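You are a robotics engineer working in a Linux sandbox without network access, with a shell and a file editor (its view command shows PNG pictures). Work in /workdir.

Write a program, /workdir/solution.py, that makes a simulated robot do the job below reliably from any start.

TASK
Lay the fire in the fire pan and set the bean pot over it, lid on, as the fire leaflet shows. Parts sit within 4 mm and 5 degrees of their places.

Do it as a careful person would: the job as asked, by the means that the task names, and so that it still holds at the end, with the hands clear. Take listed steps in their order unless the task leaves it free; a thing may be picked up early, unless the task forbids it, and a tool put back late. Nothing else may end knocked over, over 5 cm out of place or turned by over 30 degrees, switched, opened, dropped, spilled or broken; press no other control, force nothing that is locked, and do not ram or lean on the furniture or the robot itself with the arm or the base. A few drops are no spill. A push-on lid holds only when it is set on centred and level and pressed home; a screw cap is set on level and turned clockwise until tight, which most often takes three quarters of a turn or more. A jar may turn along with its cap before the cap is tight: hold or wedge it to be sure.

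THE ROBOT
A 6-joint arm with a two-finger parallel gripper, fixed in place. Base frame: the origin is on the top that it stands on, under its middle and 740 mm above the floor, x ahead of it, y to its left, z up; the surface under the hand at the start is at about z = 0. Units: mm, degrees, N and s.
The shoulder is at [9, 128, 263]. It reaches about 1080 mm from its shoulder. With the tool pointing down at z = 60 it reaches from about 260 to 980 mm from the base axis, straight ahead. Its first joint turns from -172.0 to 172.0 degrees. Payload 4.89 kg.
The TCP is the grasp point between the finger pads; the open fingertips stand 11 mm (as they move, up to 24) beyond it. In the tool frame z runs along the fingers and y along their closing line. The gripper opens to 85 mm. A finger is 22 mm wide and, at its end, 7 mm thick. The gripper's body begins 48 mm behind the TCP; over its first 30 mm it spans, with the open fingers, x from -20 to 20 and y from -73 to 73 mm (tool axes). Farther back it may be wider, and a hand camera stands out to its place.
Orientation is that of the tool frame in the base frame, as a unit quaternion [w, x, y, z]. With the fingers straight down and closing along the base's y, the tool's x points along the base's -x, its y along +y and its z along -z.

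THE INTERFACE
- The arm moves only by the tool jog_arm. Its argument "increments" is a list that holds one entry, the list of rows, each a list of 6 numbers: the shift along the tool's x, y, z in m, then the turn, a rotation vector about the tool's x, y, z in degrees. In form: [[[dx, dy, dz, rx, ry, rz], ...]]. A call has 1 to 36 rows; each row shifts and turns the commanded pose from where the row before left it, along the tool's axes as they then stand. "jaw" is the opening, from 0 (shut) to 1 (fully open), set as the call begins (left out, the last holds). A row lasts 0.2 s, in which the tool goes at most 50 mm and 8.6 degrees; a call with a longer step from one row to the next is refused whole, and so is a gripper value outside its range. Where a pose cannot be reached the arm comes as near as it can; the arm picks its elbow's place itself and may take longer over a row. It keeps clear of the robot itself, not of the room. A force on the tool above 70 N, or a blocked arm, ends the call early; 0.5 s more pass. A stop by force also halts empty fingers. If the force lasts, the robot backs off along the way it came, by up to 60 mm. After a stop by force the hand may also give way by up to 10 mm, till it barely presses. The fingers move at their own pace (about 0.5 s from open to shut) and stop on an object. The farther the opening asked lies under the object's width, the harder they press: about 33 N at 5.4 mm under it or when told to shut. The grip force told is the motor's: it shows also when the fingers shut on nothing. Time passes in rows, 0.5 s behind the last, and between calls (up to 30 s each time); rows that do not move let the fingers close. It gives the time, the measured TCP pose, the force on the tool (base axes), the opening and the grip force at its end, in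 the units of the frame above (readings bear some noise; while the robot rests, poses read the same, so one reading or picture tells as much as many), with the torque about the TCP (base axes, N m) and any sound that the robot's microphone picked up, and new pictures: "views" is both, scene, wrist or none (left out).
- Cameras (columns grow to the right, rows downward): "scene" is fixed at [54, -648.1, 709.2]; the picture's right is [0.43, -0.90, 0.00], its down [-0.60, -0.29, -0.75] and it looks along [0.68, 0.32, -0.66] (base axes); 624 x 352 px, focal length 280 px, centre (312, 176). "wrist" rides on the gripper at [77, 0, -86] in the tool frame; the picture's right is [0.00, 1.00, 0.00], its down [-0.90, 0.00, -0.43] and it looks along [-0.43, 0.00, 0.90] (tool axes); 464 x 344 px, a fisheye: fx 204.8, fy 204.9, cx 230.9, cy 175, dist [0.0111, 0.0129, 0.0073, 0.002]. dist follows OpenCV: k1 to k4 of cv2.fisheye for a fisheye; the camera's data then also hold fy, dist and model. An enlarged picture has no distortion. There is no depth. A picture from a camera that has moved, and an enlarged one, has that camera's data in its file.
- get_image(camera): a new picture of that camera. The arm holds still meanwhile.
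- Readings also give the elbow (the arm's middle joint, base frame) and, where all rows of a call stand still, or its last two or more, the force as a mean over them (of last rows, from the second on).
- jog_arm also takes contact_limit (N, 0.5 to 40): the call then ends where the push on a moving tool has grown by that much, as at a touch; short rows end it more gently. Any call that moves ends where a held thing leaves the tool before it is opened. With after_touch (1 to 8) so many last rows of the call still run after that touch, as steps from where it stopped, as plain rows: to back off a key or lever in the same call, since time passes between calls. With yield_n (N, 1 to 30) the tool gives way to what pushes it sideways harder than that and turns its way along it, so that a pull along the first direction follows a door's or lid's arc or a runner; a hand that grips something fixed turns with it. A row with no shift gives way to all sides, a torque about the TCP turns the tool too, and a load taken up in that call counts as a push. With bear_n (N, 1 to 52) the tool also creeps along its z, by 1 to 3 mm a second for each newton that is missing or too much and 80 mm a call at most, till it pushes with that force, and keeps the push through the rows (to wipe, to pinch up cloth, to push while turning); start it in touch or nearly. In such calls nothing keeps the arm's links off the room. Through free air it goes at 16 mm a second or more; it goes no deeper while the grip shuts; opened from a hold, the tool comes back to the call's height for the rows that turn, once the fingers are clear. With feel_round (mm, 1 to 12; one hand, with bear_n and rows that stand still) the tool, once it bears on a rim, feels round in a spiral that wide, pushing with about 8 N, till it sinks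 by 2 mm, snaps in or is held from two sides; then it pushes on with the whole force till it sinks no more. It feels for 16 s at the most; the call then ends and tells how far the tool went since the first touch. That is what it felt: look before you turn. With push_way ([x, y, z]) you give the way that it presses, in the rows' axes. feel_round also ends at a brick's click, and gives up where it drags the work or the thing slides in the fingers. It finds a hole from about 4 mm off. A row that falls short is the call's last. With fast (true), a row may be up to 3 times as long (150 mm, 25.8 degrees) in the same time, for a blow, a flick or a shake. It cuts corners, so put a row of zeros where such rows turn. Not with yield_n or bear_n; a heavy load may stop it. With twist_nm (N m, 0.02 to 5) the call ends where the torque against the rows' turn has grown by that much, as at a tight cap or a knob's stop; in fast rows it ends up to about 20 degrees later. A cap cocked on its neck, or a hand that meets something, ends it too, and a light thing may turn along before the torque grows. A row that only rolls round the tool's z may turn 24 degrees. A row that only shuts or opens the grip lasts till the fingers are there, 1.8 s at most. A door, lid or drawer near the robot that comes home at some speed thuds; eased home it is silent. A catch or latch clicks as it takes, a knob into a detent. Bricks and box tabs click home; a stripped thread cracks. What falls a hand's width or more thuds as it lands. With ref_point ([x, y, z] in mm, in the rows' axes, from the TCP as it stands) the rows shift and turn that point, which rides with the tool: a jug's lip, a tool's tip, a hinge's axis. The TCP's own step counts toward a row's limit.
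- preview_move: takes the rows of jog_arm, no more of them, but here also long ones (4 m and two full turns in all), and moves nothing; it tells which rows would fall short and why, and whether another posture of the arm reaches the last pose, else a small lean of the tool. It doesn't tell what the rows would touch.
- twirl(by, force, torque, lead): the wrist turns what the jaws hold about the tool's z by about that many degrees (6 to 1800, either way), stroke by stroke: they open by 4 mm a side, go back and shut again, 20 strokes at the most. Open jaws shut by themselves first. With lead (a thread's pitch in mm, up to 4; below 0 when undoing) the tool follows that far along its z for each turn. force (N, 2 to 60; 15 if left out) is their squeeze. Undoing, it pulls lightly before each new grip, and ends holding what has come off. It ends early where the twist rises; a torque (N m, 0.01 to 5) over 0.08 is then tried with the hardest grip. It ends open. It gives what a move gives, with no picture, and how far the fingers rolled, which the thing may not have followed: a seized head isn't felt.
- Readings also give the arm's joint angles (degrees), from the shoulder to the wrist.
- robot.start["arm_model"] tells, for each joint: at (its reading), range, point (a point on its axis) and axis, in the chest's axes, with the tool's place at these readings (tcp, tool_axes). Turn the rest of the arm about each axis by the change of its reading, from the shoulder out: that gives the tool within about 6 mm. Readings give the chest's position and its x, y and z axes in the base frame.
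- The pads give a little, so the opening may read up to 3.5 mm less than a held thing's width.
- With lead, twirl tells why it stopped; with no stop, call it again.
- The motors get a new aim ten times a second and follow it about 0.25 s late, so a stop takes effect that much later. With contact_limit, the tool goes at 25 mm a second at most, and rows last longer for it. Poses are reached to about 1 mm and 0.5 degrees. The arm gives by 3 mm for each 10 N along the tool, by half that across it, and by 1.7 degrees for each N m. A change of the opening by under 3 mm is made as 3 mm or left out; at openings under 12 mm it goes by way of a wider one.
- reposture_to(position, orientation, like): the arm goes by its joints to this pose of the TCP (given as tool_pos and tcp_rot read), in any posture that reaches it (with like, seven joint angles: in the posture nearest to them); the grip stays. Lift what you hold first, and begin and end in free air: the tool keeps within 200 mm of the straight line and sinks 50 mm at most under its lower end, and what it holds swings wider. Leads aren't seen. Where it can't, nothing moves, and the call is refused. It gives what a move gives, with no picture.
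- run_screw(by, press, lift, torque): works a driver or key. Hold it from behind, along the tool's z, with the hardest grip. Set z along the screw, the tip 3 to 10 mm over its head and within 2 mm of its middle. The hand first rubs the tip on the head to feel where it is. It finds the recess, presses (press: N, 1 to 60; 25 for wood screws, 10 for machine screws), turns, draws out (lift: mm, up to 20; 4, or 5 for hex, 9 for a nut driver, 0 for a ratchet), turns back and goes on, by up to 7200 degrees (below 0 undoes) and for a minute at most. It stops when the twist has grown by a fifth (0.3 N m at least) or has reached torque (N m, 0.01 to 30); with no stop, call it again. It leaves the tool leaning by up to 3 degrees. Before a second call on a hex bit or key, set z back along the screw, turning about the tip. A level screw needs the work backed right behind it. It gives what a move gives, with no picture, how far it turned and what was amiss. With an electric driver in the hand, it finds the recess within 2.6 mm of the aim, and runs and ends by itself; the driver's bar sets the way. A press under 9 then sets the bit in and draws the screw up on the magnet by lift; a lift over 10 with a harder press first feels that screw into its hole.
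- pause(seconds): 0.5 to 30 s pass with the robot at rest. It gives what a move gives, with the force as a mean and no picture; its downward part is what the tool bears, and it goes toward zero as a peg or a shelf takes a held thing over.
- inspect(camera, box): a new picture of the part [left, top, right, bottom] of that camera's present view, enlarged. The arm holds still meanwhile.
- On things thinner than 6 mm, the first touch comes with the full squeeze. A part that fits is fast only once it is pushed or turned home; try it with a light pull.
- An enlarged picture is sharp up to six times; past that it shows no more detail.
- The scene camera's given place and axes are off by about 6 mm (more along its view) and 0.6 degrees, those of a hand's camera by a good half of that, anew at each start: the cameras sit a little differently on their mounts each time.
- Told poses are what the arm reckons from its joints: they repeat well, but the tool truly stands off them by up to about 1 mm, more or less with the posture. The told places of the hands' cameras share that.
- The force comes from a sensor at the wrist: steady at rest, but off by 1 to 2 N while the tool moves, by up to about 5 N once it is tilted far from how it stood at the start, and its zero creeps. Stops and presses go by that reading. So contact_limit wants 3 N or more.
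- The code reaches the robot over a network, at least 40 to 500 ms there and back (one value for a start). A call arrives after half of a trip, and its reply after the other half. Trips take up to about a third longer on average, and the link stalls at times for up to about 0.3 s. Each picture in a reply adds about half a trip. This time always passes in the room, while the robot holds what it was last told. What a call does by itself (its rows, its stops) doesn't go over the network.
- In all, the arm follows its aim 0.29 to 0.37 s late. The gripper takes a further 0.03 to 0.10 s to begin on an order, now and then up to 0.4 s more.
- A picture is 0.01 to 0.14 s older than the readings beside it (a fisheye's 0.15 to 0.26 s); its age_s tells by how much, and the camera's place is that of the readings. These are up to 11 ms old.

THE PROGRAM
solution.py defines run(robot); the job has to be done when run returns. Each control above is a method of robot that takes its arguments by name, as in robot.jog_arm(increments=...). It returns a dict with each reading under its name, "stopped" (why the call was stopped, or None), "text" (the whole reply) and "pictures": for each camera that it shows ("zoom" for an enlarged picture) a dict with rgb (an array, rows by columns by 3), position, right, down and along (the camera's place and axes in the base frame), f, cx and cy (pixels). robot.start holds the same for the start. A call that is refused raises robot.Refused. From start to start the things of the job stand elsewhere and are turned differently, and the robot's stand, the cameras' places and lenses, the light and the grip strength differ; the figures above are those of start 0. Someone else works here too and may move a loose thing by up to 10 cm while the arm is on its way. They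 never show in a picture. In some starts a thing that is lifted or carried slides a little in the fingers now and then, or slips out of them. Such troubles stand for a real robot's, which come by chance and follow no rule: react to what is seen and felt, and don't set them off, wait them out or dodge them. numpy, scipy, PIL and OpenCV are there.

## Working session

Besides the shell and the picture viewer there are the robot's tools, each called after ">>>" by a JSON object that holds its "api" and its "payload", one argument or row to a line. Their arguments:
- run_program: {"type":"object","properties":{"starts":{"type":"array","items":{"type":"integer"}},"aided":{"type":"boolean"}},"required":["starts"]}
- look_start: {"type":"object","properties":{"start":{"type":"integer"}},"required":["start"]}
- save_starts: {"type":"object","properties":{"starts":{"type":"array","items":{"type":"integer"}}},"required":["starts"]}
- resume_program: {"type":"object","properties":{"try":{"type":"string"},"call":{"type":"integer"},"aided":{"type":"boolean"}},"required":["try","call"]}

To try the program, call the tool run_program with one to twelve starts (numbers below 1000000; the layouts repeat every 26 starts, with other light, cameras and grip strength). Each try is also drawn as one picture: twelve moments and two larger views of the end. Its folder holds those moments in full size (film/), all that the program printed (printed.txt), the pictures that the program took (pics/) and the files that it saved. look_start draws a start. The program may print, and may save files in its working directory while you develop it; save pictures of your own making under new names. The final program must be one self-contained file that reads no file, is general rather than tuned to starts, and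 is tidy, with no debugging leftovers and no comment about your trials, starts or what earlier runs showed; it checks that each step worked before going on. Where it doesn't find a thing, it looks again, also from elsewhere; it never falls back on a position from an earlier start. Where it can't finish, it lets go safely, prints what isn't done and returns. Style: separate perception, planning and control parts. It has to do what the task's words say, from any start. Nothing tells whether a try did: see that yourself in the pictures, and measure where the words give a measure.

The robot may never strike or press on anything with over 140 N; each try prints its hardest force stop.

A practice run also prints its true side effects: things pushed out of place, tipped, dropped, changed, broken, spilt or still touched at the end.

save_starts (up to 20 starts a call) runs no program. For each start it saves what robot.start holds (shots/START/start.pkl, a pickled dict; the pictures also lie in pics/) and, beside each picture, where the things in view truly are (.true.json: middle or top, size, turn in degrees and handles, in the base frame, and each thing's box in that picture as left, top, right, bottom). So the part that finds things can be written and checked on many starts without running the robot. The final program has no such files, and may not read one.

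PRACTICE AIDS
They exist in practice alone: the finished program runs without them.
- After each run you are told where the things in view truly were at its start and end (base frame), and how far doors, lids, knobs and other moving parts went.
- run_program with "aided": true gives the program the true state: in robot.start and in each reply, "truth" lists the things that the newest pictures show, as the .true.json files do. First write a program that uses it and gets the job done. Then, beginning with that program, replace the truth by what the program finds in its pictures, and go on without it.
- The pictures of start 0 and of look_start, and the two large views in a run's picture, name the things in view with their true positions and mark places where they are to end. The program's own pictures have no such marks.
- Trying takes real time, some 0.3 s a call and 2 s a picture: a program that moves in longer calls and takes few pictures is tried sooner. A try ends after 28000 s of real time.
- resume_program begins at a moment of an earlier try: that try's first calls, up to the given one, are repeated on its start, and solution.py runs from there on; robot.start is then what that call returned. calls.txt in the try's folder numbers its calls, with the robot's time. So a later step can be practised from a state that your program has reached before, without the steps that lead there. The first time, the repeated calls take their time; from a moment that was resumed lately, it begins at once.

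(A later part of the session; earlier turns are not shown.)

```bash
cd /workdir && cat src/38_scene.py src/40_kin.py
```

```text
def find_in_hand(held, view, others):
    """Where a held part sits in the fingers, in the tool frame, and how well the picture bears that out.

    Most often it sits as it did; else it has slid or turned between the pads.
    """
    hand = view.hand.pose
    frame, guess = hand @ shift(z=PINCH_DEPTH), held.moved(hand)
    sag = np.array([1.0, 1.5, 1.5, 7.0, 2.0, 2.0]) * (held.shape in (RING, POT))
    tries = []
    for along, down, pitch in ((1, 0.7, 0.4), (4, 4, 7), (14, 12, 24), (60, 1, 1)):
        spread = np.hypot(sag, (along, 0.9, down, 0.5, pitch, 0.4))
        start = search(guess, [view], others, spread, frame)
        thing = fit(start, [view], others, np.minimum(spread, 2), frame=frame)
        tries.append((thing, merit(thing, [view], others) - 0.05 * min(len(tries), 2)))
        if max(share for _, share in tries) > 0.82:
            break
    thing, share = max(tries, key=lambda pair: pair[1])
    return thing.moved(inverse(hand)), share


class Scene:
    """What is known of the things on the table."""

    def __init__(self, mat, steps):
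        self.mat, self.steps, self.pan = mat, steps, None
        self.fixtures, self.loose = [Thing(PEDESTAL, np.eye(4))], []
        self.shunned = []

    @property
    def built(self):
        return [step.part for step in self.steps if step.part]

    def things(self, *without):
        known = [self.pan, *self.fixtures, *self.loose, *self.built]
        return [thing for thing in known if thing and thing not in without]

    def lacking(self, kind):
        """How many parts of a kind are neither laid nor known to lie about."""
        return (sum(step.kind is kind and not step.part for step in self.steps)
                - sum(part.shape is kind for part in self.loose))

    def find_pan(self, views):
        for pan, _ in detect(PAN, 1, views, self.fixtures, self.mat)[:1]:
            along = yaw_of(self.mat.pose)
            self.pan = Thing(PAN, level(*pan.position[:2], MAT_TOP, along + wrap(yaw_of(pan.pose) - along, 90)))
        return self.pan

    def trace_mat(self, views):
        """Find the mat's edges closely, and keep clear of the leaflet that stands behind the pan."""
        for spread in ((70, 25, 0.1, 0.01, 0.01, 3), (10, 5, 0.1, 0.01, 0.01, 0.6)):
            self.mat = search(self.mat, views, self.things(), spread, self.mat.pose)
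        self.mat = fit(self.mat, views, self.things(), (5, 5, 0.1, 0.01, 0.01, 1))
        x, y, _ = apply(inverse(self.mat.pose), self.pan.position)
        behind = shift(x) @ turn(Z * 180 * (y < 0)) @ shift(y=MAT_SIZE[1] / 2 + 35)
        self.shunned = [Thing(LEAFLET_SPACE, self.mat.pose @ behind)]

    def confirm(self, part, views):
        """Measure a loose part anew. Tells whether the last of the pictures still shows it there."""
        others = self.things(part)
        thing, share = settle(part.shape, part.pose, views, others, 5.0, known=True)
        if share < 0.85 and part.shape is not LEG:
            thing, share = max((thing, share), locate(part.shape, part.pose, views, others, self.mat),
                               key=lambda pair: pair[1])
        if len(views) > 1:
            thing, share = settle(part.shape, thing.pose, views[-1:], others, 3.0, known=True)
        if share < 0.5 or part.shape is STICK and support(thing, views[-1:], others, ends=True)[0] < 0.25:
            return False
        part.pose = thing.pose
        return True

    def update(self, views):
        """Forget the loose parts that the pictures show to be gone, and look in them for all that lack."""
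        for part in list(self.loose):
            showing = [view for view in views if view.shows(part.points, self.things(part)).mean() > 0.8]
            if showing and settle(part.shape, part.pose, showing, self.things(part), 5.0, known=True)[1] < 0.4:
                self.loose.remove(part)
        for kind in (GRATE, RING, POT, LID, STICK, STARTER, LEG):
            count = self.lacking(kind)
            if count > 0:
                found = detect(LEG_IN_HOLDER if kind is LEG else kind, count, views, self.things(), self.mat)
                for part, _ in found[:count]:
                    self._add(part, views)

    def _add(self, part, views):
        if part.shape is LEG_IN_HOLDER:
            self.fixtures.append(Thing(HOLDER, part.pose))
            part = Thing(LEG, part.pose)
        self.loose.append(part)
        if part.shape is RING and part.position[2] > MAT_TOP + REST_HEIGHT / 2:
            rests = [Thing(RING_RESTS, part.pose @ quarter @ shift(z=-REST_HEIGHT)) for quarter in QUARTERS[:2]]
            self.fixtures.append(max(rests, key=lambda thing: support(thing, views, self.things())[0]))

    def goal(self, step):
        """Where a step's part belongs; the ring and the lid go by the parts that bear them."""
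        goal, bearers = self.pan.pose @ step.place, self.bearers(step)
        if bearers and step.kind in (RING, LID):
            goal[:2, 3] = np.mean([apply(bearer.pose, Z * bearer.shape.high[2]) for bearer in bearers], axis=0)[:2]
        return goal

    def bearers(self, step):
        """The things that a step's part has to fit into or over."""
        if step.kind is GRATE:
            return [self.pan]
        if step.kind is LEG:
            return [Thing(SOCKET, self.pan.pose @ step.place)]
        return [part for part in self.built if part.shape is {RING: LEG, LID: POT}.get(step.kind)]

    def check(self, step, view):
        """Measure a part that has just been laid; tells how well the picture shows it resting at its height."""
        part, goal = step.part, self.goal(step)
        guess = level(*part.position[:2], goal[2, 3], yaw_of(part.pose))
        seen, share = settle(step.kind, guess, [view], self.things(part), 4.0, known=True)
        if share < 0.75:
            seen, share = max((seen, share), settle(step.kind, guess, [view], self.things(part), 12.0),
                              key=lambda pair: pair[1])
        part.pose = seen.pose
        return share

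    def misfit(self, step):
        """How far a laid part is from its place, in mm and in degrees."""
        error = inverse(self.goal(step)) @ step.part.pose
        spin = abs(wrap(yaw_of(error), step.kind.period)) if step.kind.period else 0.0
        return np.linalg.norm(error[:3, 3]), max(spin, tilt_of(error))

    def drift(self, step, view, held):
        """How far beside their known places a step's bearers show in a picture."""
        total, weight = np.zeros(3), 8.0
        for bearer in self.bearers(step):
            others = [held, *self.things(bearer, self.pan)]
            seen = search(bearer, [view], others, (2.5, 2.5, 0.1, 0.01, 0.01, 0.01))
            seen = fit(seen, [view], others, (1.5, 1.5, 0.1, 0.01, 0.01, 0.01))
            share, count = support(seen, [view], others)
            if share > 0.5:
                total, weight = total + (seen.position - bearer.position) * share * count, weight + share * count
        return shift(*(total / max(weight - 8, 8))[:2])


# ======================================================================================
# Planning
# ======================================================================================

DOWN = turn(Y * 180)
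HOVER = 45.0        # how far back from a grip the hand looks, and lets off after it
SHOVE_OPENING = 50
TRAVEL_FLOOR = 75.0     # nothing is carried lower than this, in case a part has been moved unseen


class Kinematics:
    """Which poses the arm reaches in the posture that it starts in, and the ways between them."""

    ELBOW_RANGE, WRIST_RADIUS, ROLL_LIMIT, LIMB_RADIUS = (14.0, 154.0), 200.0, 170.0, 60.0

    def __init__(self, start):
        model = start["arm_model"]
        points, axes = np.array(model["point"]), np.array(model["axis"])
        wrist = points[6] + axes[6] * ((points[5] - points[6]) @ axes[6])
        self.shoulder = points[0] + start["chest position"]
        self.upper, self.fore, self.link = (np.linalg.norm(np.cross(b - a, axes[1])) for a, b in
                                            ((points[1], points[3]), (points[3], points[4]), (points[4], wrist)))
        self.offset = (wrist - points[0]) @ axes[1]
        self.length = np.linalg.norm(model["tcp"] - wrist)

    def outward(self, point):
        return unit((point - self.shoulder) * (1, 1, 0))

    def _wrist(self, pose):
        """The wrist's middle from the shoulder, the elbow's axis and the direction of the wrist's link."""
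        wrist = pose[:3, 3] - self.length * pose[:3, 2] - self.shoulder
        swing = np.arctan2(wrist[1], wrist[0]) - np.arcsin(min(1, self.offset / max(np.hypot(*wrist[:2]), 1e-6)))
        side = np.array([-np.sin(swing), np.cos(swing), 0])
        return wrist, side, unit(np.cross(pose[:3, 2], side))

    def joints(self, pose):
        """The wrist's distance from the base axis, the elbow's bend and the hand's roll."""
        wrist, side, link = self._wrist(pose)
        span = np.linalg.norm(wrist - self.offset * side - self.link * link)
        bend = (span ** 2 - self.upper ** 2 - self.fore ** 2) / (2 * self.upper * self.fore)
        roll = np.arctan2(link @ pose[:3, 1], -link @ pose[:3, 0])
        return np.hypot(*wrist[:2]), np.degrees(np.arccos(np.clip(bend, -1, 1))), np.degrees(roll)

    def upper_arm(self, pose):
        side = self._wrist(pose)[1]
        return Thing(UPPER_ARM, level(*self.shoulder, np.degrees(np.arctan2(-side[0], side[1]))))

    def limbs(self, pose):
        """Points along the middle of the wrist's three housings."""
        wrist, side, link = self._wrist(pose)
        knee = wrist - self.link * link
        corners = np.array([wrist + 40 * pose[:3, 2], wrist, knee, knee - (self.offset + 20) * side])
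        return self.shoulder + np.linspace(corners[:-1], corners[1:], 5).reshape(-1, 3)

    def leeway(self, pose):
        """How far the pose lies within the arm's limits, roughly in degrees; negative if it is out of reach."""
        radius, bend, roll = self.joints(pose)
        low, high = self.ELBOW_RANGE
        return min((radius - self.WRIST_RADIUS) / 2, bend - low, 2 * (high - bend), self.ROLL_LIMIT - abs(roll))

    def path(self, poses, pace=45.0):
        """Straight ways from pose to pose in steps of one row, turning the way that the wrist allows."""
        steps = []
        for a, b in zip(poses, poses[1:]):
            change = b @ inverse(a)
            yaw = yaw_of(change)
            lean = rotation_vector(change @ turn(Z * -yaw))
            yaw += 360 * round((self.joints(a)[2] - self.joints(b)[2] - yaw) / 360)
            offset = b[:3, 3] - a[:3, 3]
            swing = np.hypot(yaw, np.linalg.norm(lean))
            count = int(np.ceil(max(np.linalg.norm(offset) / pace, swing / 8.0) - 1e-3))
            for share in np.arange(1, count + 1) / max(count, 1):
                pose = turn(lean * share) @ turn(Z * yaw * share) @ a
                pose[:3, 3] = a[:3, 3] + offset * share
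                steps.append(pose)
        return steps or [poses[-1]]


@dataclass(frozen=True, eq=False)
class Grip:
    """The tool's pose in a part's frame, the part's width there, and the opening to come with."""
    pose: np.ndarray
    width: float
    opening: int
    cost: float

    def seated(self, pose):
        """How a part at `pose` in the tool frame sits once the pads have centred it and set it true to their faces."""
        pinch = shift(z=PINCH_DEPTH)
        slip = step_of(inverse(pinch) @ pose @ self.pose @ pinch) * (1, 0, 1, 0, 1, 0)
        return pinch @ nudge(slip) @ inverse(pinch) @ inverse(self.pose)


def _pinches(frame, width, floor, leans, plays=(10, 5), inset=8.0, cost=0.0):
    """Grips that close along the y of `frame`, `inset` mm behind the fingertips, which stay above `floor`."""
    for flip, lean, play in itertools.product((0, 180), sorted({*leans, *np.negative(leans)}), plays):
        dip = inset * np.cos(np.radians(lean)) + 11 * abs(np.sin(np.radians(lean)))
        pose = shift(z=max(0, floor + dip - frame[2, 3])) @ frame @ turn(Z * flip) @ DOWN @ turn(Y * lean)
        yield Grip(pose @ shift(z=inset - finger_reach(width)), width, round(width + 2 * play),
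                   cost + 0.2 * (plays[0] - play))


def _spins(step, end=180):
    return [turn(Z * angle) for angle in range(0, end, step)]


@lru_cache(maxsize=None)
def grips(kind):
    """The grips that hold a part well enough to lay it."""
    if kind is GRATE:
        sets = [_pinches(turn(Z * 90), 69.5, 2.5, (0, 10, 20), plays=(4,))]
    elif kind is STARTER:
        sets = [_pinches(spin @ shift(z=-3), STARTER_SIDE, -11, (0, 15, 30, 45), (10, 5, 3)) for spin in _spins(90)]
    elif kind is STICK:
        sets = [_pinches(shift(x), STICK_SIDE, -5.5, (0, 10, 20, 30, 40), (9, 5, 3), cost=abs(x) / 25)
                for x in (0, -16, 16, -32, 32, -40, 40)]
    elif kind is LEG:
        sets = [_pinches(spin @ shift(z=COLLAR_TOP - 2), 20, 0, (0, 15), (8, 5), inset=16) for spin in _spins(30)]
    elif kind is RING:
        sets = [_pinches(spin @ shift(y=42), 17.5, floor, (0, 12, 24, 36), plays=(7, 4), cost=cost)
                for spin in _spins(90, 360) for floor, cost in ((-5, 0), (2, 12))]
    elif kind is POT:
        sets = [_pinches(spin @ shift(y=47.5), 4.5, 38, (0, 10, 20), plays=(7,)) for spin in _spins(15, 360)]
    else:
        sets = [_pinches(spin @ shift(z=KNOB_TOP - 8), 21.6, 18, (0, 15, 30, 40, 50)) for spin in _spins(15)]
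    return [grip for each in sets for grip in each if Thing(kind, inverse(grip.pose)).nearest(
        hand_shape(grip.opening).points, 5.0) > 1]


@lru_cache(maxsize=None)
def makeshift_grips(kind):
    """Also the shallow and the canted grips, which do for moving a wooden block out of a tight spot."""
    if kind not in (STICK, STARTER):
        return grips(kind)
    half, found = kind.high[2], []
    frames = [shift(x) for x in (0, -25, 25, -50, 50)] if kind is STICK else _spins(90)
    for frame, cant, depth in itertools.product(frames, (0, -10, 10, -20, 20), (14.5, 11.5, 8, 4.5)):
        cost = abs(frame[0, 3]) / 25 + abs(cant) / 5 + 40 / depth
        for grip in _pinches(frame, 2 * half, half - depth, (0, 15, 30), (7, 4), cost=cost):
            pose = frame @ turn(X * cant) @ inverse(frame) @ grip.pose
            tips = apply(pose, [(0, side * half, finger_reach(2 * half)) for side in (-1, 1)])
            if tips[:, 2].max() < half - 4:
                found.append(Grip(pose, grip.width + abs(cant) / 10, grip.opening + abs(cant) // 3, grip.cost))
    return grips(kind) + found


class Planner:
    """Chooses grips, viewpoints and routes that keep the hand clear of all that is known."""

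    def __init__(self, kinematics, scene, eye):
        self.kinematics, self.scene, self.eye = kinematics, scene, eye

    def distances(self, pose, opening, held=None, without=(), enough=20.0):
        """How near the hand, with what it holds, comes to the table and to each thing."""
        points = apply(pose, hand_shape(round(opening)).points)
        things, extra = [self.scene.mat, *self.scene.shunned, *self.scene.things(*without)], []
        if held:
            load = apply(pose, held.points)
            points, extra = np.vstack([points, load]), [self.kinematics.upper_arm(pose).nearest(load, enough)]
        limbs, girth = self.kinematics.limbs(pose), self.kinematics.LIMB_RADIUS
        for thing in things:
            near = points[points[:, 2] < thing.position[2] + thing.shape.radius + enough]
            extra.append(min(thing.nearest(near, enough), thing.nearest(limbs, enough + girth) - girth))
        return np.array([min(points[:, 2].min(), enough), *extra])

    def _strain(self, pose):
        """The cost of working at a pose, for its lean and for how near it is to the arm's limits."""
        leeway = min(self.kinematics.leeway(each) for each in (pose, pose @ shift(z=-HOVER), shift(z=30) @ pose))
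        lean = 180 - tilt_of(pose)
        if leeway < 0 or lean > 62:
            return np.inf
        return lean / 12 + max(0, 12 - leeway) / 4 + abs(self.kinematics.joints(pose)[2]) / 300

    def _crowding(self, pose, opening, without):
        """The cost of coming to a grip or leaving it with open fingers, for what stands close by."""
        gaps = np.min([self.distances(pose @ shift(z=-back), opening, None, without, 8.0)
                       for back in (0, HOVER / 2, HOVER)], axis=0)
        return np.inf if gaps.min() < 1 else ((8 - gaps) ** 2).sum() / 12

    def _placings(self, kind, hold, goal):
        """The tool's poses that put a part at its goal, with their costs; `hold` is the tool in the part's frame."""
        poses = [goal @ turn(Z * angle) @ hold for angle in np.arange(0, 360, kind.period or 30)]
        return sorted(((self._strain(pose), pose) for pose in poses), key=lambda pair: pair[0])

    def placing(self, held, opening, goal, start):
        """The best pose of the tool for setting down what it holds, or None."""
        roll = self.kinematics.joints(start)[2]
        options = [(strain + self._crowding(pose, opening, ()) + abs(self.kinematics.joints(pose)[2] - roll) / 200, pose)
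                   for strain, pose in self._placings(held.shape, inverse(held.pose), goal) if strain < np.inf]
        cost, pose = min(options, key=lambda pair: pair[0], default=(np.inf, None))
        return pose if cost < np.inf else None

    def grip(self, part, goal, choice=grips, without=()):
        """The best grip with which the part can be both taken and set at its goal, or None."""
        best, without = (np.inf, None), [part, *without]
        options = [(grip.cost + self._strain(part.pose @ grip.pose), grip) for grip in choice(part.shape)]
        for cost, grip in sorted(options, key=lambda pair: pair[0]):
            if cost >= best[0]:
                break
            cost += self._crowding(part.pose @ grip.pose, grip.opening, without)
            for strain, pose in self._placings(part.shape, grip.pose, goal) if cost < best[0] else []:
                if cost + strain < best[0] - 0.1:
                    total = cost + strain + self._crowding(pose, grip.opening, without)
                    best = min(best, (total, grip), key=lambda pair: pair[0])
        return best[1]

    def free_spot(self, part):
        """The nearest place on the mat where a part can lie with room around it, in easy reach; or None."""
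        mat, kind, others = self.scene.mat, part.shape, self.scene.things(part)
        spots = [mat.pose @ level(x, y, MAT_TOP - kind.low[2], yaw)
                 for x in range(-380, 381, 20) for y in range(-140, 141, 20) for yaw in (0, 90)]
        spots = [spot for spot in spots if 330 < np.hypot(*(spot[:2, 3] - self.kinematics.shoulder[:2])) < 850]
        spots.sort(key=lambda spot: np.linalg.norm(spot[:3, 3] - part.position))
        for room in (32.0, 20.0, 8.0):
            for spot in spots:
                points = apply(spot, kind.points[::3])
                inside = (abs(apply(inverse(mat.pose), points)[:, :2]) < MAT_SIZE[:2] / 2 - 10).all()
                beside_pan = abs(apply(inverse(self.scene.pan.pose), points)[:, :2]).max(axis=1).min() > 110
                if inside and beside_pan and all(other.nearest(points, room) >= room for other in others):
                    return spot
        return None

    def shove(self, part, spot):
        """The tool's poses before and after one open finger pushes a block to where it can be gripped; or None."""
        half, opening, mat = part.shape.high[2], SHOVE_OPENING, self.scene.mat
        for length, spin in itertools.product((14, 24), _spins(90 if part.shape is STARTER else 180, 360)):
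            frame = level(*part.position, yaw_of(part.pose)) @ spin
            moved = part.moved(shift(*frame[:3, 1] * length))
            blocked = any(other.nearest(moved.points, 2.0) < 2 for other in self.scene.things(part))
            if blocked or unrest(moved, mat) > 1 or mat.distance(moved.position[None])[0] > 35:
                continue
            for depth, flip, cant in itertools.product((10, 7, 3.6), (0, 180), (0, 8, 14, 20)):
                tool = frame @ shift(0, -half - 3, half - depth) @ turn(X * cant) @ shift(y=opening / 2)
                tool = tool @ turn(Z * flip) @ DOWN @ shift(z=-finger_reach(opening))
                end = shift(*frame[:3, 1] * (length + 3)) @ tool
                if all(self._strain(pose) + self._crowding(pose, opening, [part]) < np.inf for pose in (tool, end)):
                    if self.grip(moved, spot, makeshift_grips, [part]):
                        return tool, end, moved.pose
                    break
        return None

    def viewpoint(self, points, attitudes, rays, distance, opening, without=()):
        """A pose from which the camera sees the points along one of the `rays` (tool axes), or None."""
        best, target = (0.0, None), (points.min(axis=0) + points.max(axis=0)) / 2
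        for rank, (attitude, ray) in enumerate(itertools.product(attitudes, rays)):
            pose = attitude.copy()
            pose[:3, 3] = target - pose[:3, :3] @ (self.eye + unit(np.array(ray)) * distance)
            if best[0] < 1 - 0.02 * rank and self.kinematics.leeway(pose) > 2:
                hidden = [thing.hides(apply(pose, self.eye), points) for thing in self.scene.things(*without)]
                merit = 1 - np.any(hidden, axis=0).mean() - 0.02 * rank
                if merit > best[0] and self.distances(pose, opening).min() > 15:
                    best = merit, pose
        return best[1]

    def overhead(self, target, yaw):
        """Attitudes of the tool for looking down at a place, the least leaning first."""
        across = np.cross(self.kinematics.outward(target), Z)
        return [turn(across * lean) @ turn(Z * yaw) @ DOWN for lean in (0, 12, -12, 24, -24, 36, -36)]

    def route(self, start, goal, opening, held=None):
        """Poses that lead from start to goal over all that stands between, or None."""
        def room(pose):
            return self.distances(pose, opening, held).min()

        def free(poses, margin):
            return all(self.kinematics.leeway(pose) > -4 and room(pose) >= margin
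                       for pose in self.kinematics.path(poses, 22.0))

        def climb(end, height):
            outward = self.kinematics.outward(end[:3, 3])
            outward *= np.sign(550 - (end[:3, 3] - self.kinematics.shoulder) @ outward)
            rise = max(0, height - end[2, 3])
            for aside, first in [(0, 0), *itertools.product((40, 80, 120, 160, 200), (0.5, 0))]:
                poses = [shift(*outward * across + Z * rise * up) @ end
                         for across, up in ((0, 0), (0, first), (aside, first), (aside, 1))]
                if free(poses[-1:], 18.0) and free(poses, min(10.0, room(end) - 2)):
                    return poses

        def lowest(pose):
            points = hand_shape(round(opening)).points
            return apply(pose, np.vstack([points, held.points]) if held else points)[:, 2].min()

        near = gap(start, goal)[0] < 200 or min(lowest(start), lowest(goal)) > TRAVEL_FLOOR
        if near and free([start, goal], min(18.0, room(start) - 1, room(goal) - 1)):
            return [goal]
        least = TRAVEL_FLOOR + max(pose[2, 3] - lowest(pose) for pose in (start, goal))
        for height in np.arange(least, 460, 25):
            up, down = climb(start, height), climb(goal, height)
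            if up and down and free([up[-1], down[-1]], 18.0):
                return up[1:] + down[::-1]
        return None
```

```bash
cd /workdir && cat src/50_arm.py src/55_job.py
```

```text
# ======================================================================================
# Control
# ======================================================================================

class Trouble(Exception):
    """A step went otherwise than planned."""


class Dropped(Trouble):
    """The held part has left the fingers."""


class Arm:
    """Moves the tool through poses and keeps the readings."""

    FULL_OPENING, MOST_ROWS = 85.0, 36
    STICTION = np.repeat([0.5, 0.25], 3)

    def __init__(self, robot):
        self.robot, self.mount = robot, np.eye(4)
        self.kinematics = Kinematics(robot.start)
        self._read(robot.start)
        self.aim = self.pose
        self._first_view = View(robot.start["pictures"]["wrist"], self.hand, self.mount)
        self.eye = apply(inverse(self.pose), self._first_view.eye)

    def _read(self, reply):
        w, x, y, z = reply["tcp_rot"]
        self.pose = shift(*reply["tool_pos"])
        self.pose[:3, :3] = Rotation.from_quat([x, y, z, w]).as_matrix()
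        self.opening = float(np.clip(reply["grip_width"], 0, self.FULL_OPENING))
        self.force = np.array(reply.get("mean force", reply["contact_force"]), float)
        self.reply = reply

    @property
    def hand(self):
        return Thing(hand_shape(round(self.opening)), self.pose)

    def _rows(self, poses):
        steps = [inverse(a) @ b for a, b in zip([self.aim, *poses], poses)]
        return [[[*map(float, step[:3, 3] / 1000), *map(float, rotation_vector(step))] for step in steps]]

    def follow(self, poses, **options):
        """Go through the poses, one row each. Tells whether the arm got to the last of them."""
        for first in range(0, len(poses), self.MOST_ROWS):
            part = poses[first:first + self.MOST_ROWS]
            self._read(self.robot.jog_arm(increments=self._rows(part), **options))
            if self.reply["stopped"] or "out of reach" in self.reply["text"]:
                on_row = "row's line" in self.reply["text"]
                self.aim = self._stopping_point([self.aim, *part]) if on_row else self.pose
                if "left the tool" in self.reply["text"]:
                    raise Dropped("it slipped out of the fingers")
                return False
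            self.aim = part[-1]
        return True

    def _stopping_point(self, poses):
        """The pose on the way through `poses` at which the arm has stopped, or its own if it has left that way."""
        best = (2.5, self.pose)
        for a, b in zip(poses, poses[1:]):
            whole, done = step_of(inverse(a) @ b), step_of(inverse(a) @ self.pose)
            done_of_row = whole * np.clip(whole @ done / max(whole @ whole, 1e-9), 0, 1)
            if np.linalg.norm(done - done_of_row) < best[0]:
                best = np.linalg.norm(done - done_of_row), a @ nudge(done_of_row)
        return best[1]

    def go(self, *goals, pace=45.0, **options):
        return self.follow(self.kinematics.path([self.aim, *goals], pace), **options)

    def trued(self, goal):
        """The aim that brings the tool to a pose near its present one, for all that the arm sags."""
        error = step_of(inverse(self.aim) @ self.pose)
        return goal @ inverse(nudge(error - np.clip(error, -self.STICTION, self.STICTION)))

    def set_opening(self, opening):
        return self.follow([self.aim], jaw=opening / self.FULL_OPENING)

    def wide_view(self):
        return View(self.robot.get_image(camera="wrist")["pictures"]["wrist"], self.hand, self.mount)

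    def zoom(self, box):
        picture = self.robot.inspect(camera="wrist", box=[int(value) for value in box])["pictures"]["zoom"]
        return View(picture, self.hand, self.mount)

    def view(self, points, margin=10.0):
        """A picture from the hand's camera, enlarged as far as it still takes in the points."""
        wide = self._first_view
        height, width = wide.colour.shape[:2]
        pixels = np.clip(wide.project(apply(wide.hand.pose @ inverse(self.pose), points)), 0, (width, height))
        low, high = pixels.min(axis=0) - margin, pixels.max(axis=0) + margin
        if (high - low).max() > 300:
            return self.wide_view()
        half = np.clip((high - low).max() / 2, 38, 125)
        middle = np.clip((low + high) / 2, half, (width - half, height - half))
        return self.zoom([*(middle - half), *(middle + half)])


class Builder:
    """Carries out the leaflet's steps, checking each one."""

    SURVEY_BOX, SURVEY_RAY = (106, 0, 356, 250), (-0.09, 0, 1)
    TRIES = 10
    CLOSE_ENOUGH = (2.3, 2.5)       # mm and degrees; the rest of the task's tolerance is left for errors of sight
    PROBES = [(0, 0), (0, 0), *[(radius * np.cos(angle), radius * np.sin(angle))
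                                for radius in (1.5, 2.8) for angle in np.radians((0, 180, 60, 240, 120, 300))]]

    def __init__(self, robot):
        self.robot, self.arm, self.steps = robot, Arm(robot), leaflet_steps()
        self.scene = self.planner = self.held = self.grip = None

    # ---- moving and looking

    def move(self, goal, opening=None):
        """Take the hand to a pose, over whatever is in the way."""
        arm, options = self.arm, {}
        if opening is not None and abs(opening - arm.opening) > 1:
            options["jaw"] = opening / arm.FULL_OPENING
        route = self.planner.route(arm.aim, goal, max(arm.opening, opening or 0), self.held)
        if route is None:
            raise Trouble("there is no clear way for the hand")
        if not arm.go(*route, pace=35.0 if self.held else 45.0, **options):
            raise Trouble(f"the arm stopped on its way ({arm.reply['stopped'] or 'out of reach'})")

    def look_down(self, target, distance, yaw, attitudes=None):
        """A broad picture of a place from above; None if the camera can't be brought there."""
        attitudes = attitudes or self.planner.overhead(target, yaw)
        pose = self.planner.viewpoint(target[None], attitudes, [self.SURVEY_RAY], distance, self.arm.FULL_OPENING,
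                                      self.scene.things(self.scene.fixtures[0]))
        if pose is None:
            return None
        self.move(pose, self.arm.FULL_OPENING)
        return self.arm.zoom(self.SURVEY_BOX)

    def sweep(self, aside=-20.0, distance=400.0, spin=0.0):
        """Pictures from above, all along the mat."""
        frame = self.scene.mat.pose
        views = [self.look_down(apply(frame, (x, aside, MAT_TOP)), distance, yaw_of(frame) + spin)
                 for x in (-280, -90, 100, 290)]
        return [view for view in views if view]

    def find_workplace(self):
        """Find the mat in the first pictures, or else by looking around."""
        arm = self.arm
        views = [View(picture, arm.hand) for picture in self.robot.start["pictures"].values()]
        for bearing in (0, -45, 45, None):
            mat = find_mat(views)
            if mat:
                self.scene = Scene(mat, self.steps)
                self.planner = Planner(arm.kinematics, self.scene, arm.eye)
                return
            if bearing is not None:
                arm.go(turn(Z * bearing) @ shift(550, 0, 450) @ DOWN)
                views.append(arm.wide_view())
        raise Trouble("the mat is nowhere to be seen")

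    def survey(self):
        """Find the pan, true the camera on it, and find the parts."""
        scene = self.scene
        for aside, spin in ((-20, 0), (60, 30), (-60, -30)):
            views = self.sweep(aside, spin=spin)
            if scene.find_pan(views):
                break
        else:
            raise Trouble("the pan is nowhere to be seen")
        middle, yaw = scene.pan.position + Z * PAN_RIM, yaw_of(scene.pan.pose)
        close = [self.look_down(middle, distance, 0, [turn(Z * yaw) @ turn(Y * lean) @ turn(Z * spin) @ DOWN])
                 for spin, lean, distance in ((0, -22, 290), (-120, 0, 190), (0, 0, 190), (120, 0, 190))]
        calibrate(scene.pan, [view for view in close + views if view and view.shows(scene.pan.points).mean() > 0.5])
        scene.trace_mat(views)
        scene.update(views + [view for view in close[:1] if view])
        if any(scene.lacking(step.kind) for step in self.steps):
            scene.update(self.sweep(40, 360, 25))

    def look_around(self, place, kind):
        """Look for a part that was last known near a place: there first, then everywhere, from several sides."""
        scene, yaw = self.scene, yaw_of(self.scene.mat.pose)
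        if place is not None:
            side = scene.mat.pose[:3, 1]
            views = [self.look_down(place * (1, 1, 0) + side * aside, 380, yaw) for aside in (-50, 50)]
            scene.update([view for view in views if view])
        for aside, distance, spin in ((-20, 400, 0), (50, 360, 30), (-80, 360, -30)):
            if not scene.lacking(kind):
                return
            scene.update(self.sweep(aside, distance, spin))
            if any(part.shape is kind for part in scene.loose):
                return

    # ---- taking a part

    def choose(self, step):
        """The loose part to use for a step, and the grip for it: the nearest one that can be taken."""
        scene = self.scene
        if not any(part.shape is step.kind for part in scene.loose):
            self.look_around(None, step.kind)
        parts = sorted((part for part in scene.loose if part.shape is step.kind),
                       key=lambda part: gap(part.pose, scene.pan.pose)[0])
        for part in parts:
            grip = self.planner.grip(part, scene.goal(step))
            if grip:
                return part, grip
        if not parts:
            raise Trouble("it is nowhere to be seen")
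        self.free(parts)
        return None, None

    def free(self, parts):
        """Move one of these parts, none of which can be laid from where it lies, to a better place."""
        spots = [(part, spot) for part in parts if (spot := self.planner.free_spot(part)) is not None]
        for part, spot in spots:
            grip = self.planner.grip(part, spot, makeshift_grips)
            if grip:
                self.take(part, grip)
                return self.set_aside(spot)
        for part, spot in spots:
            self.examine(part, self.planner.overhead(part.position, yaw_of(part.pose)), SHOVE_OPENING)
            plan = self.planner.shove(part, spot) if part.shape in (STICK, STARTER) else None
            if plan:
                return self.shove(part, *plan)
        raise Trouble("no grip on it is free")

    def shove(self, part, start, end, result):
        arm = self.arm
        self.move(start @ shift(z=-HOVER), SHOVE_OPENING)
        if arm.go(arm.trued(start), pace=5.0, contact_limit=6.0):
            arm.go(arm.trued(end), pace=3.0, contact_limit=8.0)
            part.pose = result
        arm.go(shift(z=HOVER) @ arm.aim, pace=12.0)
        self.examine(part, self.planner.overhead(part.position, yaw_of(part.pose)), SHOVE_OPENING)

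    def confirm(self, part, views):
        if not self.scene.confirm(part, views):
            self.scene.loose.remove(part)
            self.arm.go(shift(z=30) @ self.arm.aim)
            self.look_around(part.position, part.shape)
            raise Trouble("it is no longer where it was")

    def examine(self, part, attitudes, opening):
        """Measure a loose part from close by and somewhat aside; gives the pictures taken."""
        rays = [(x, y, 1) for x in (-0.15, -0.4, 0.1) for y in (0.45, -0.45)] + [(-0.15, 0, 1)]
        pose = self.planner.viewpoint(part.points[::7], attitudes, rays, 190 + part.shape.radius, opening, [part])
        if pose is None:
            return []
        self.move(pose, opening)
        views = [self.arm.view(part.points)]
        self.confirm(part, views)
        return views

    def take(self, part, grip):
        arm = self.arm
        views = self.examine(part, [part.pose @ grip.pose], grip.opening)
        self.move(part.pose @ grip.pose @ shift(z=-HOVER), grip.opening)
        self.confirm(part, [*views, arm.view(part.points)])
        pick = part.pose @ grip.pose
        hover, target = arm.trued(pick @ shift(z=-HOVER)), arm.trued(pick)
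        if not arm.go(hover, target, pace=5.0, contact_limit=6.0) and gap(arm.pose, pick)[0] > 3:
            arm.go(hover)
            raise Trouble("the fingers met something on their way to it")
        hold = grip.seated(inverse(arm.pose) @ part.pose)
        arm.set_opening(0)
        if abs(arm.opening - grip.width) > min(4, grip.width / 2):
            arm.set_opening(grip.opening)
            arm.go(hover)
            raise Trouble("the fingers did not close on it as they should")
        self.scene.loose.remove(part)
        self.held, self.grip = Thing(part.shape, hold), grip
        if not arm.go(shift(z=SOCKET_TOP + 5 if part.shape is LEG else 25) @ arm.aim, pace=10.0):
            raise Trouble("it did not lift")

    # ---- setting it down

    def sight(self, step):
        """Measure the held part and its place in one picture; gives the place."""
        arm, scene = self.arm, self.scene
        goal = scene.goal(step)
        view = arm.view(np.vstack([self.held.moved(arm.pose).points, apply(goal, step.kind.points)]))
        held, share = find_in_hand(self.held, view, scene.things())
        if share < 0.35:
            raise Trouble("it can't be made out in the fingers")
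        self.held = held
        return scene.drift(step, view, held.moved(arm.pose)) @ goal

    def lower(self, place, beyond):
        """Go down until the held part touches; tells how far over `place` the tool then is."""
        arm = self.arm
        arm.go(shift(z=-beyond) @ arm.trued(place), pace=1.5, contact_limit=4.0)
        return arm.pose[2, 3] - place[2, 3]

    def release(self):
        """Let go and draw back; gives the part as it was left."""
        arm = self.arm
        part, self.held = self.held.moved(arm.pose), None
        arm.set_opening(self.grip.opening)
        arm.go(arm.aim @ shift(z=-HOVER), pace=12.0)
        return part

    def approach(self, goal, height):
        """Bring the held part over a goal; gives the turn about the goal's z at which it will lie there."""
        place = self.planner.placing(self.held, self.grip.opening, goal, self.arm.aim)
        if place is None:
            raise Trouble("there is no room for the hand at its place")
        self.move(shift(z=height) @ place)
        return inverse(goal) @ place @ self.held.pose

    def set_aside(self, spot):
        spin = self.approach(spot, 20)
        self.lower(spot @ spin @ inverse(self.held.pose), 12)
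        self.scene.loose.append(Thing(self.release().shape, spot @ spin))

    def lay(self, step):
        """Set the held part in its place. One that does not go in is lifted and tried again, a little aside."""
        arm, scene = self.arm, self.scene
        spin = self.approach(scene.goal(step), step.entry + 25)
        goal = self.sight(step)
        for probe in self.PROBES:
            arm.go(arm.trued(shift(z=step.entry + 9) @ goal @ spin @ inverse(self.held.pose)), pace=8.0)
            goal = self.sight(step)
            place = shift(*probe) @ goal @ spin @ inverse(self.held.pose)
            arm.go(arm.trued(shift(z=step.entry + 4) @ place), pace=8.0)
            if self.lower(place, 6) < (min(0.55 * step.entry, 6) if step.entry else 8):
                break
            arm.go(shift(z=place[2, 3] + step.entry + 9 - arm.pose[2, 3]) @ arm.aim, pace=5.0)
        else:
            raise Trouble("it does not go into its place")
        step.part = self.release()
        self.check(step)

    def check(self, step):
        """Look at a part that has been laid; one that is out of place counts as loose again."""
        share = self.scene.check(step, self.arm.view(step.part.points))
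        if share < 0.5 or (np.array(self.scene.misfit(step)) > self.CLOSE_ENOUGH).any():
            self.scene.loose.append(step.part)
            step.part = None
            raise Trouble("it does not lie true")

    # ---- the whole job

    def recover(self, step, trouble):
        """Empty the hand after a trouble, and find a dropped part again."""
        if self.held and isinstance(trouble, Dropped):
            place, self.held = self.held.moved(self.arm.pose).position, None
            self.arm.go(shift(z=30) @ self.arm.aim)
            self.look_around(place, step.kind)
        elif self.held:
            self.set_aside(self.planner.free_spot(self.held.moved(self.arm.pose)))

    def build(self):
        self.find_workplace()
        self.survey()
        for step in self.steps:
            for attempt in range(self.TRIES):
                try:
                    part, grip = self.choose(step)
                    if part:
                        self.take(part, grip)
                        self.lay(step)
                        break
                except Trouble as trouble:
                    print("TROUBLE", step.name, trouble)
                    self.recover(step, trouble)
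            else:
                return
        self.arm.go(shift(z=60) @ self.arm.aim)


def run(robot):
    Builder(robot).build()
```

```bash
cd /workdir && cat dev/debug.py dev/util.py dev/mk.sh dev/log.sh dev/ed.py; cat dev/t11.py dev/t12.py; nproc; free -g
```

```text
# ---- development hooks
import pickle, time, traceback
np.set_printoptions(precision=2, suppress=True, linewidth=200)
_LOG = []
def print(*a):
    _LOG.append(' '.join(map(str, a)))
_TRUTH = {'now': [], 'start': None}
def _true(thing):
    mid = apply(thing.pose, (thing.shape.low + thing.shape.high) / 2)
    c = [t for t in _TRUTH['now'] if t['name'].endswith(thing.shape.name)]
    if not c: return ''
    t = min(c, key=lambda t: np.linalg.norm(np.subtract(t.get('centre', t.get('top')), mid)))
    dy = wrap(yaw_of(thing.pose) - t['yaw'] - 90 * (thing.shape is POT), thing.shape.period or 1e-9)
    return f" | est-true {mid - t.get('centre', t.get('top'))} {dy:.1f}"
_N = [0]
def _pp(pose): return f"{pose[:3,3]} yaw {yaw_of(pose):.1f} tilt {tilt_of(pose):.1f}"
def _draw(tag, view, things, others=()):
    im = (255*(view.picture['rgb'][..., ::-1]/255.)**0.75).astype(np.uint8)
    im = cv2.resize(im, None, fx=1.5, fy=1.5, interpolation=cv2.INTER_CUBIC)
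    for t, col in zip(things, [(0,0,255)]+[(0,255,255)]*20):
        px = visible_outline(t, view, [o for o in [*things, *others] if o is not t])[1]
        for u, v in (px + 0.5) * 1.5 - 0.5: cv2.circle(im, (int(u*16), int(v*16)), 10, col, -1, cv2.LINE_AA, 4)
    _N[0] += 1
    cv2.imwrite(f"d{_N[0]:03d}_{tag}.jpg", im)
    return _N[0]
def _wrap(owner, name, after):
    inner = getattr(owner, name) if owner else globals()[name]
    def outer(*a, **k):
        r = inner(*a, **k); after(r, *a, **k); return r
    if owner: setattr(owner, name, outer)
    else: globals()[name] = outer
_inner_follow = Arm.follow
def _follow(arm, poses, **o):
    r = 'EXC'
    try:
        r = _inner_follow(arm, poses, **o); return r
    finally:
        text = arm.reply['text']; tail = [l for l in text.split('\n') if 'sound' in l.lower() or 'heard' in l.lower() or 'reach' in l or ('stopped' in l and 'changed by as much' not in l)]
        if 'contact_limit' in o or o.get('jaw') == 0 or r is not True or tail:
            print(f"    {'touch' if 'contact_limit' in o else 'shut' if o.get('jaw') == 0 else 'jog'} {len(poses)} {r} t={arm.reply.get('time_s')} at {arm.pose[:3,3]} err {arm.pose[:3,3]-poses[-1][:3,3]} w={arm.opening} F={arm.force}" + (' REPLY ' + ' / '.join(tail)[:300] if tail else ''))
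Arm.follow = _follow
def _confirm(r, scene, part, views):
    n = _draw('look_'+part.shape.name, views[-1], [part], scene.things(part))
    print(f"  [{n}] confirm {part.shape.name} {r} {_pp(part.pose)} sup {[round(float(support(part,[v],scene.things(part))[0]),2) for v in views]}" + _true(part))
_wrap(Scene, 'confirm', _confirm)
def _inhand(r, held, view, others):
    d = r[0].pose @ inverse(held.pose)
    print(f"  inhand {held.shape.name} share {r[1]:.2f} shift {r[0].position-held.position} rot {rotation_vector(d)} world {_pp(view.hand.pose @ r[0].pose)}" + _true(r[0].moved(view.hand.pose)))
_wrap(None, 'find_in_hand', _inhand)
def _drift(r, scene, step, view, held):
    n = _draw('hand_'+step.kind.name, view, [held]+[b.moved(r) for b in scene.bearers(step)], scene.things(*scene.bearers(step), scene.pan))
    print(f"  [{n}] drift {r[:2,3]}")
_wrap(Scene, 'drift', _drift)
def _update(r, scene, views):
    print('  update:', [(p.shape.name, *p.position.round().astype(int).tolist()) + ((f'T{tilt_of(p.pose):.0f}',) if tilt_of(p.pose) > 4 else ()) for p in scene.loose])
_wrap(Scene, 'update', _update)
_wrap(None, 'calibrate', lambda r, t, v: print('  calibrate', len(v), _pp(t.pose), v[0].mount[:3,3], rotation_vector(v[0].mount)))
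def _before(owner, name, f):
    inner = getattr(owner, name)
    def outer(*a, **k):
        f(*a, **k); return inner(*a, **k)
    setattr(owner, name, outer)
_before(Builder, 'take', lambda b, part, grip: print(f"== {part.shape.name} t={b.arm.reply.get('time_s')} cpu={time.process_time():.0f}: {_pp(part.pose)} grip at {grip.pose[:3,3]} lean {180-tilt_of(part.pose@grip.pose):.0f} open {grip.opening} joints {np.array(b.arm.kinematics.joints(part.pose@grip.pose))}"))
def _check(r, scene, step, view):
    n = _draw('laid_'+step.kind.name, view, [step.part], scene.things(step.part))
    e = inverse(scene.pan.pose @ step.place) @ step.part.pose
    print(f"  [{n}] LAID {step.kind.name} share {r:.2f} off {e[:2,3]} yaw {wrap(yaw_of(e), step.kind.period or 1e-9):.1f}" + _true(step.part))
_wrap(Scene, 'check', _check)
_wrap(Builder, 'lower', lambda r, *a: print(f"  proud {r:.1f}"))
_wrap(Planner, 'shove', lambda r, *a: print("  SHOVE", r and [_pp(p) for p in r]))
_wrap(Planner, 'free_spot', lambda r, *a: print("  SPOT", r is not None and _pp(r)))

# ---- recording for offline replay
import io
_RECORDS, _VIEWS = [], []
_NAMES = {id(v): k for k, v in list(globals().items()) if isinstance(v, Shape)}
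class _Pickler(pickle.Pickler):
    def persistent_id(self, obj):
        if isinstance(obj, View):
            meta = {k: v for k, v in obj.picture.items() if k != 'rgb'}
            opening = next(o for o in range(0, 86) if hand_shape(o) is obj.hand.shape) if not hasattr(obj, '_o') else obj._o
            obj._o = opening
            return ('view', meta, opening, obj.hand.pose.copy(), obj.mount.copy())
        if callable(obj) and getattr(obj, '__name__', '') in ('grips', 'makeshift_grips'):
            return ('shape', obj.__name__)
        if isinstance(obj, Shape):
            return ('shape', _NAMES[id(obj)])
        if isinstance(obj, (Scene, Thing, Step, Grip, Planner, Kinematics)):
            self.keep.append(obj)
        return None
    def reducer_override(self, obj):
        if isinstance(obj, type) and obj.__name__ in globals() and globals()[obj.__name__] is obj and obj.__module__ == Thing.__module__:
            return eval, (f"__import__('lib').{obj.__name__}",)
        return NotImplemented
def _record(owner, name):
    inner = getattr(owner, name) if owner else globals()[name]
    def outer(*a, **k):
        buf = io.BytesIO(); p = _Pickler(buf); p.keep = []
        try:
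            p.dump((a, k)); _RECORDS.append((name, _N[0], buf.getvalue()))
        except Exception as e: print('record failed', name, e)
        return inner(*a, **k)
    if owner: setattr(owner, name, outer)
    else: globals()[name] = outer
for _o, _n in ((Scene, 'update'), (Scene, 'confirm'), (Scene, 'drift'), (Scene, 'check'), (Scene, 'review'), (Scene, 'rummage'), (None, 'find_in_hand'), (None, 'calibrate'), (Planner, 'route'), (Planner, 'grip'), (Planner, 'placing'), (Planner, 'shove')):
    if hasattr(_o, _n) if _o else _n in globals(): _record(_o, _n)
def _score(robot):
    if 'truth' not in robot.start: return
    g = [t for t in robot.start['truth'] if 'grate' in t['name']][0]
    pan = level(*g['centre'][:2], 12, g['yaw']) @ shift(-205, -30)
    seen = robot.get_image(camera='scene')['truth'] + robot.get_image(camera='wrist')['truth']
    out = []
    for step in leaflet_steps():
        goal = pan @ step.place; mid = apply(goal, (step.kind.low + step.kind.high) / 2)
        c = [t for t in seen if t['name'].endswith(step.kind.name)]
        t = min(c, key=lambda t: np.linalg.norm(np.subtract(t['centre'], mid)), default=None)
        e = np.linalg.norm(np.subtract(t['centre'], mid)) if t else 99
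        out.append(f"{step.kind.name[:3]} " + ('?' if e > 17 else f"{e:.1f}/{wrap(t['yaw'] + 90 * (step.kind is POT) - yaw_of(goal), step.kind.period or 1e-9):.0f}"))
    print('SCORE', ' '.join(out))
_run = run
def run(robot):
    class Spy:
        Refused, start = robot.Refused, robot.start
        def __getattr__(self, name):
            def call(**k):
                r = getattr(robot, name)(**k)
                if r.get('pictures') and 'truth' in r: _TRUTH['now'] = r['truth']
                return r
            return call
    try:
        _run(Spy())
    except BaseException:
        print(traceback.format_exc()); raise
    finally:
        try: _score(robot)
        except Exception: print(traceback.format_exc())
        open('log.txt', 'w').write('\n'.join(_LOG) + '\n')
        pickle.dump(_RECORDS, open('records.pkl', 'wb'))
import pickle, sys, glob, json, time
sys.path.insert(0,'/workdir/dev')
from lib import *
import lib
np.set_printoptions(precision=2, suppress=True, linewidth=160)
def load(folder):
    out, truth, mat, model = pickle.load(open(folder+'/views.pkl','rb'))
    mount = np.eye(4)
    views = {}
    for tag, pic, pose, opening in out:
        views.setdefault(tag, []).append(View(pic, Thing(hand_shape(round(opening)), pose), mount))
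    return views, truth, mat, mount
def draw(view, things, scale=2, others=None, gamma=0.7):
    im = (255*(view.picture['rgb'][..., ::-1]/255.)**gamma).astype(np.uint8)
    im = cv2.resize(im, None, fx=scale, fy=scale, interpolation=cv2.INTER_CUBIC)
    for t in things:
        lines = t.shape.outline(apply(inverse(t.pose), view.eye))
        p = apply(t.pose, lines[:, :3])
        p = p[view.shows(p, [o for o in (others if others is not None else things) if o is not t])]
        for u, v in (view.project(p) + 0.5) * scale - 0.5 if len(p) else []:
            cv2.circle(im, (int(u*16), int(v*16)), 12, (0, 0, 255), -1, cv2.LINE_AA, 4)
    return im
def sheet(ims, cols, path):
    from mont import mont
    cv2.imwrite(path, mont(ims, cols))
def tpose(t):
    return level(*t['centre'], t['yaw'])
import io
class Replay:
    def __init__(self, folder):
        self.folder = folder
        self.records = pickle.load(open(folder+'/records.pkl','rb'))
        self.pics = [(json.load(open(f)), f[:-5]+'.png') for f in sorted(glob.glob(folder+'/pics/*.json')) if 'true' not in f]
    def find(self, name):
        return [i for i, r in enumerate(self.records) if r[0] == name]
    def get(self, i):
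        outer = self; cache = {}
        class U(pickle.Unpickler):
            def persistent_load(self, pid):
                if pid[0] == 'shape': return getattr(lib, pid[1])
                _, meta, opening, pose, mount = pid
                def cost(j):
                    j = j.get('camera', j)
                    return np.abs(np.subtract(j['position'], meta['position'])).sum() + abs(j['cx']-meta['cx']) + abs(j['f']-meta['f']) + np.abs(np.subtract(j['along'], meta['along'])).sum()*10 + 10*abs(j.get('age_s',0)-meta.get('age_s',0))
                f = min(outer.pics, key=lambda p: cost(p[0]))[1]
                if f not in cache:
                    cache[f] = View(dict(meta, rgb=cv2.imread(f)[..., ::-1].copy()), Thing(hand_shape(opening), pose), mount); cache[f].file = f
                return cache[f]
        return U(io.BytesIO(self.records[i][2])).load()
def pp(pose): return f"{pose[:3,3]} yaw {yaw_of(pose):.1f} tilt {tilt_of(pose):.1f}"
cd /workdir; cat src/[1-5]*.py > dev/lib.py; cat dev/lib.py dev/debug.py "$@" > solution.py; python -c "import solution"
cut -c1-${W:-200} $1/log.txt | sed 's/stopped in row.*force on.*/STOP/'
import sys
def rep(path, old, new, count=1):
    s = open('/workdir/'+path).read()
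    assert s.count(old) >= 1, (path, old)
    assert count != 1 or s.count(old) == 1, ('many', path, old)
    open('/workdir/'+path, 'w').write(s.replace(old, new))
def between(path, start, end, new):
    s = open('/workdir/'+path).read()
    assert s.count(start) == 1, (path, start, s.count(start))
    i = s.index(start); j = len(s) if end is None else s.index(end, i + 1)
    open('/workdir/'+path, 'w').write(s[:i] + new + s[j:])
from util import *
for run in sys.argv[1:]:
    R = Replay('/workdir/runs/'+run); out=[]
    for i in R.find('find_in_hand'):
        (held, view, others), _ = R.get(i)
        h, s = find_in_hand(held, view, others)
        d = np.linalg.norm(h.position-held.position); r = rotation_vector(h.pose@inverse(held.pose))
        out.append(f"{held.shape.name[:3]} {s:.2f}" + (f" [{h.position-held.position} {r[1]:.1f}]" if d>1.6 or abs(r[1])>1.2 else ''))
    print(run, '; '.join(out))
from util import *
for run in sys.argv[1:]:
    R = Replay('/workdir/runs/'+run)
    (pl, *a), _ = R.get(R.find('route')[-1])
    for part in pl.scene.loose:
        if part.shape is not STICK: continue
        t=time.time(); spot = pl.free_spot(part); g = pl.grip(part, spot, makeshift_grips)
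        print(run, pp(part.pose), 'mat', pp(pl.scene.mat.pose), 'gap', pl.scene.mat.distance(part.points).min(), '->', pp(spot), g and (g.pose[:3,3], 180-tilt_of(g.pose), g.opening), time.time()-t)
        if not g:
            s = pl.shove(part, spot); print(s and [pp(p) for p in s], time.time()-t)
2
               total        used        free      shared  buff/cache   available
Mem:               3           0           3           0           0           3
Swap:              0           0           0
```

```bash
cd /workdir && sh dev/mk.sh && ls runs | tail -5 && du -sh runs && df -h /workdir | tail -1
```

```text
016_start3
017_start0
017_start17
017_start21
017_start5
392M	runs
/dev/vda        252G  1.9G   80G   3% /
```

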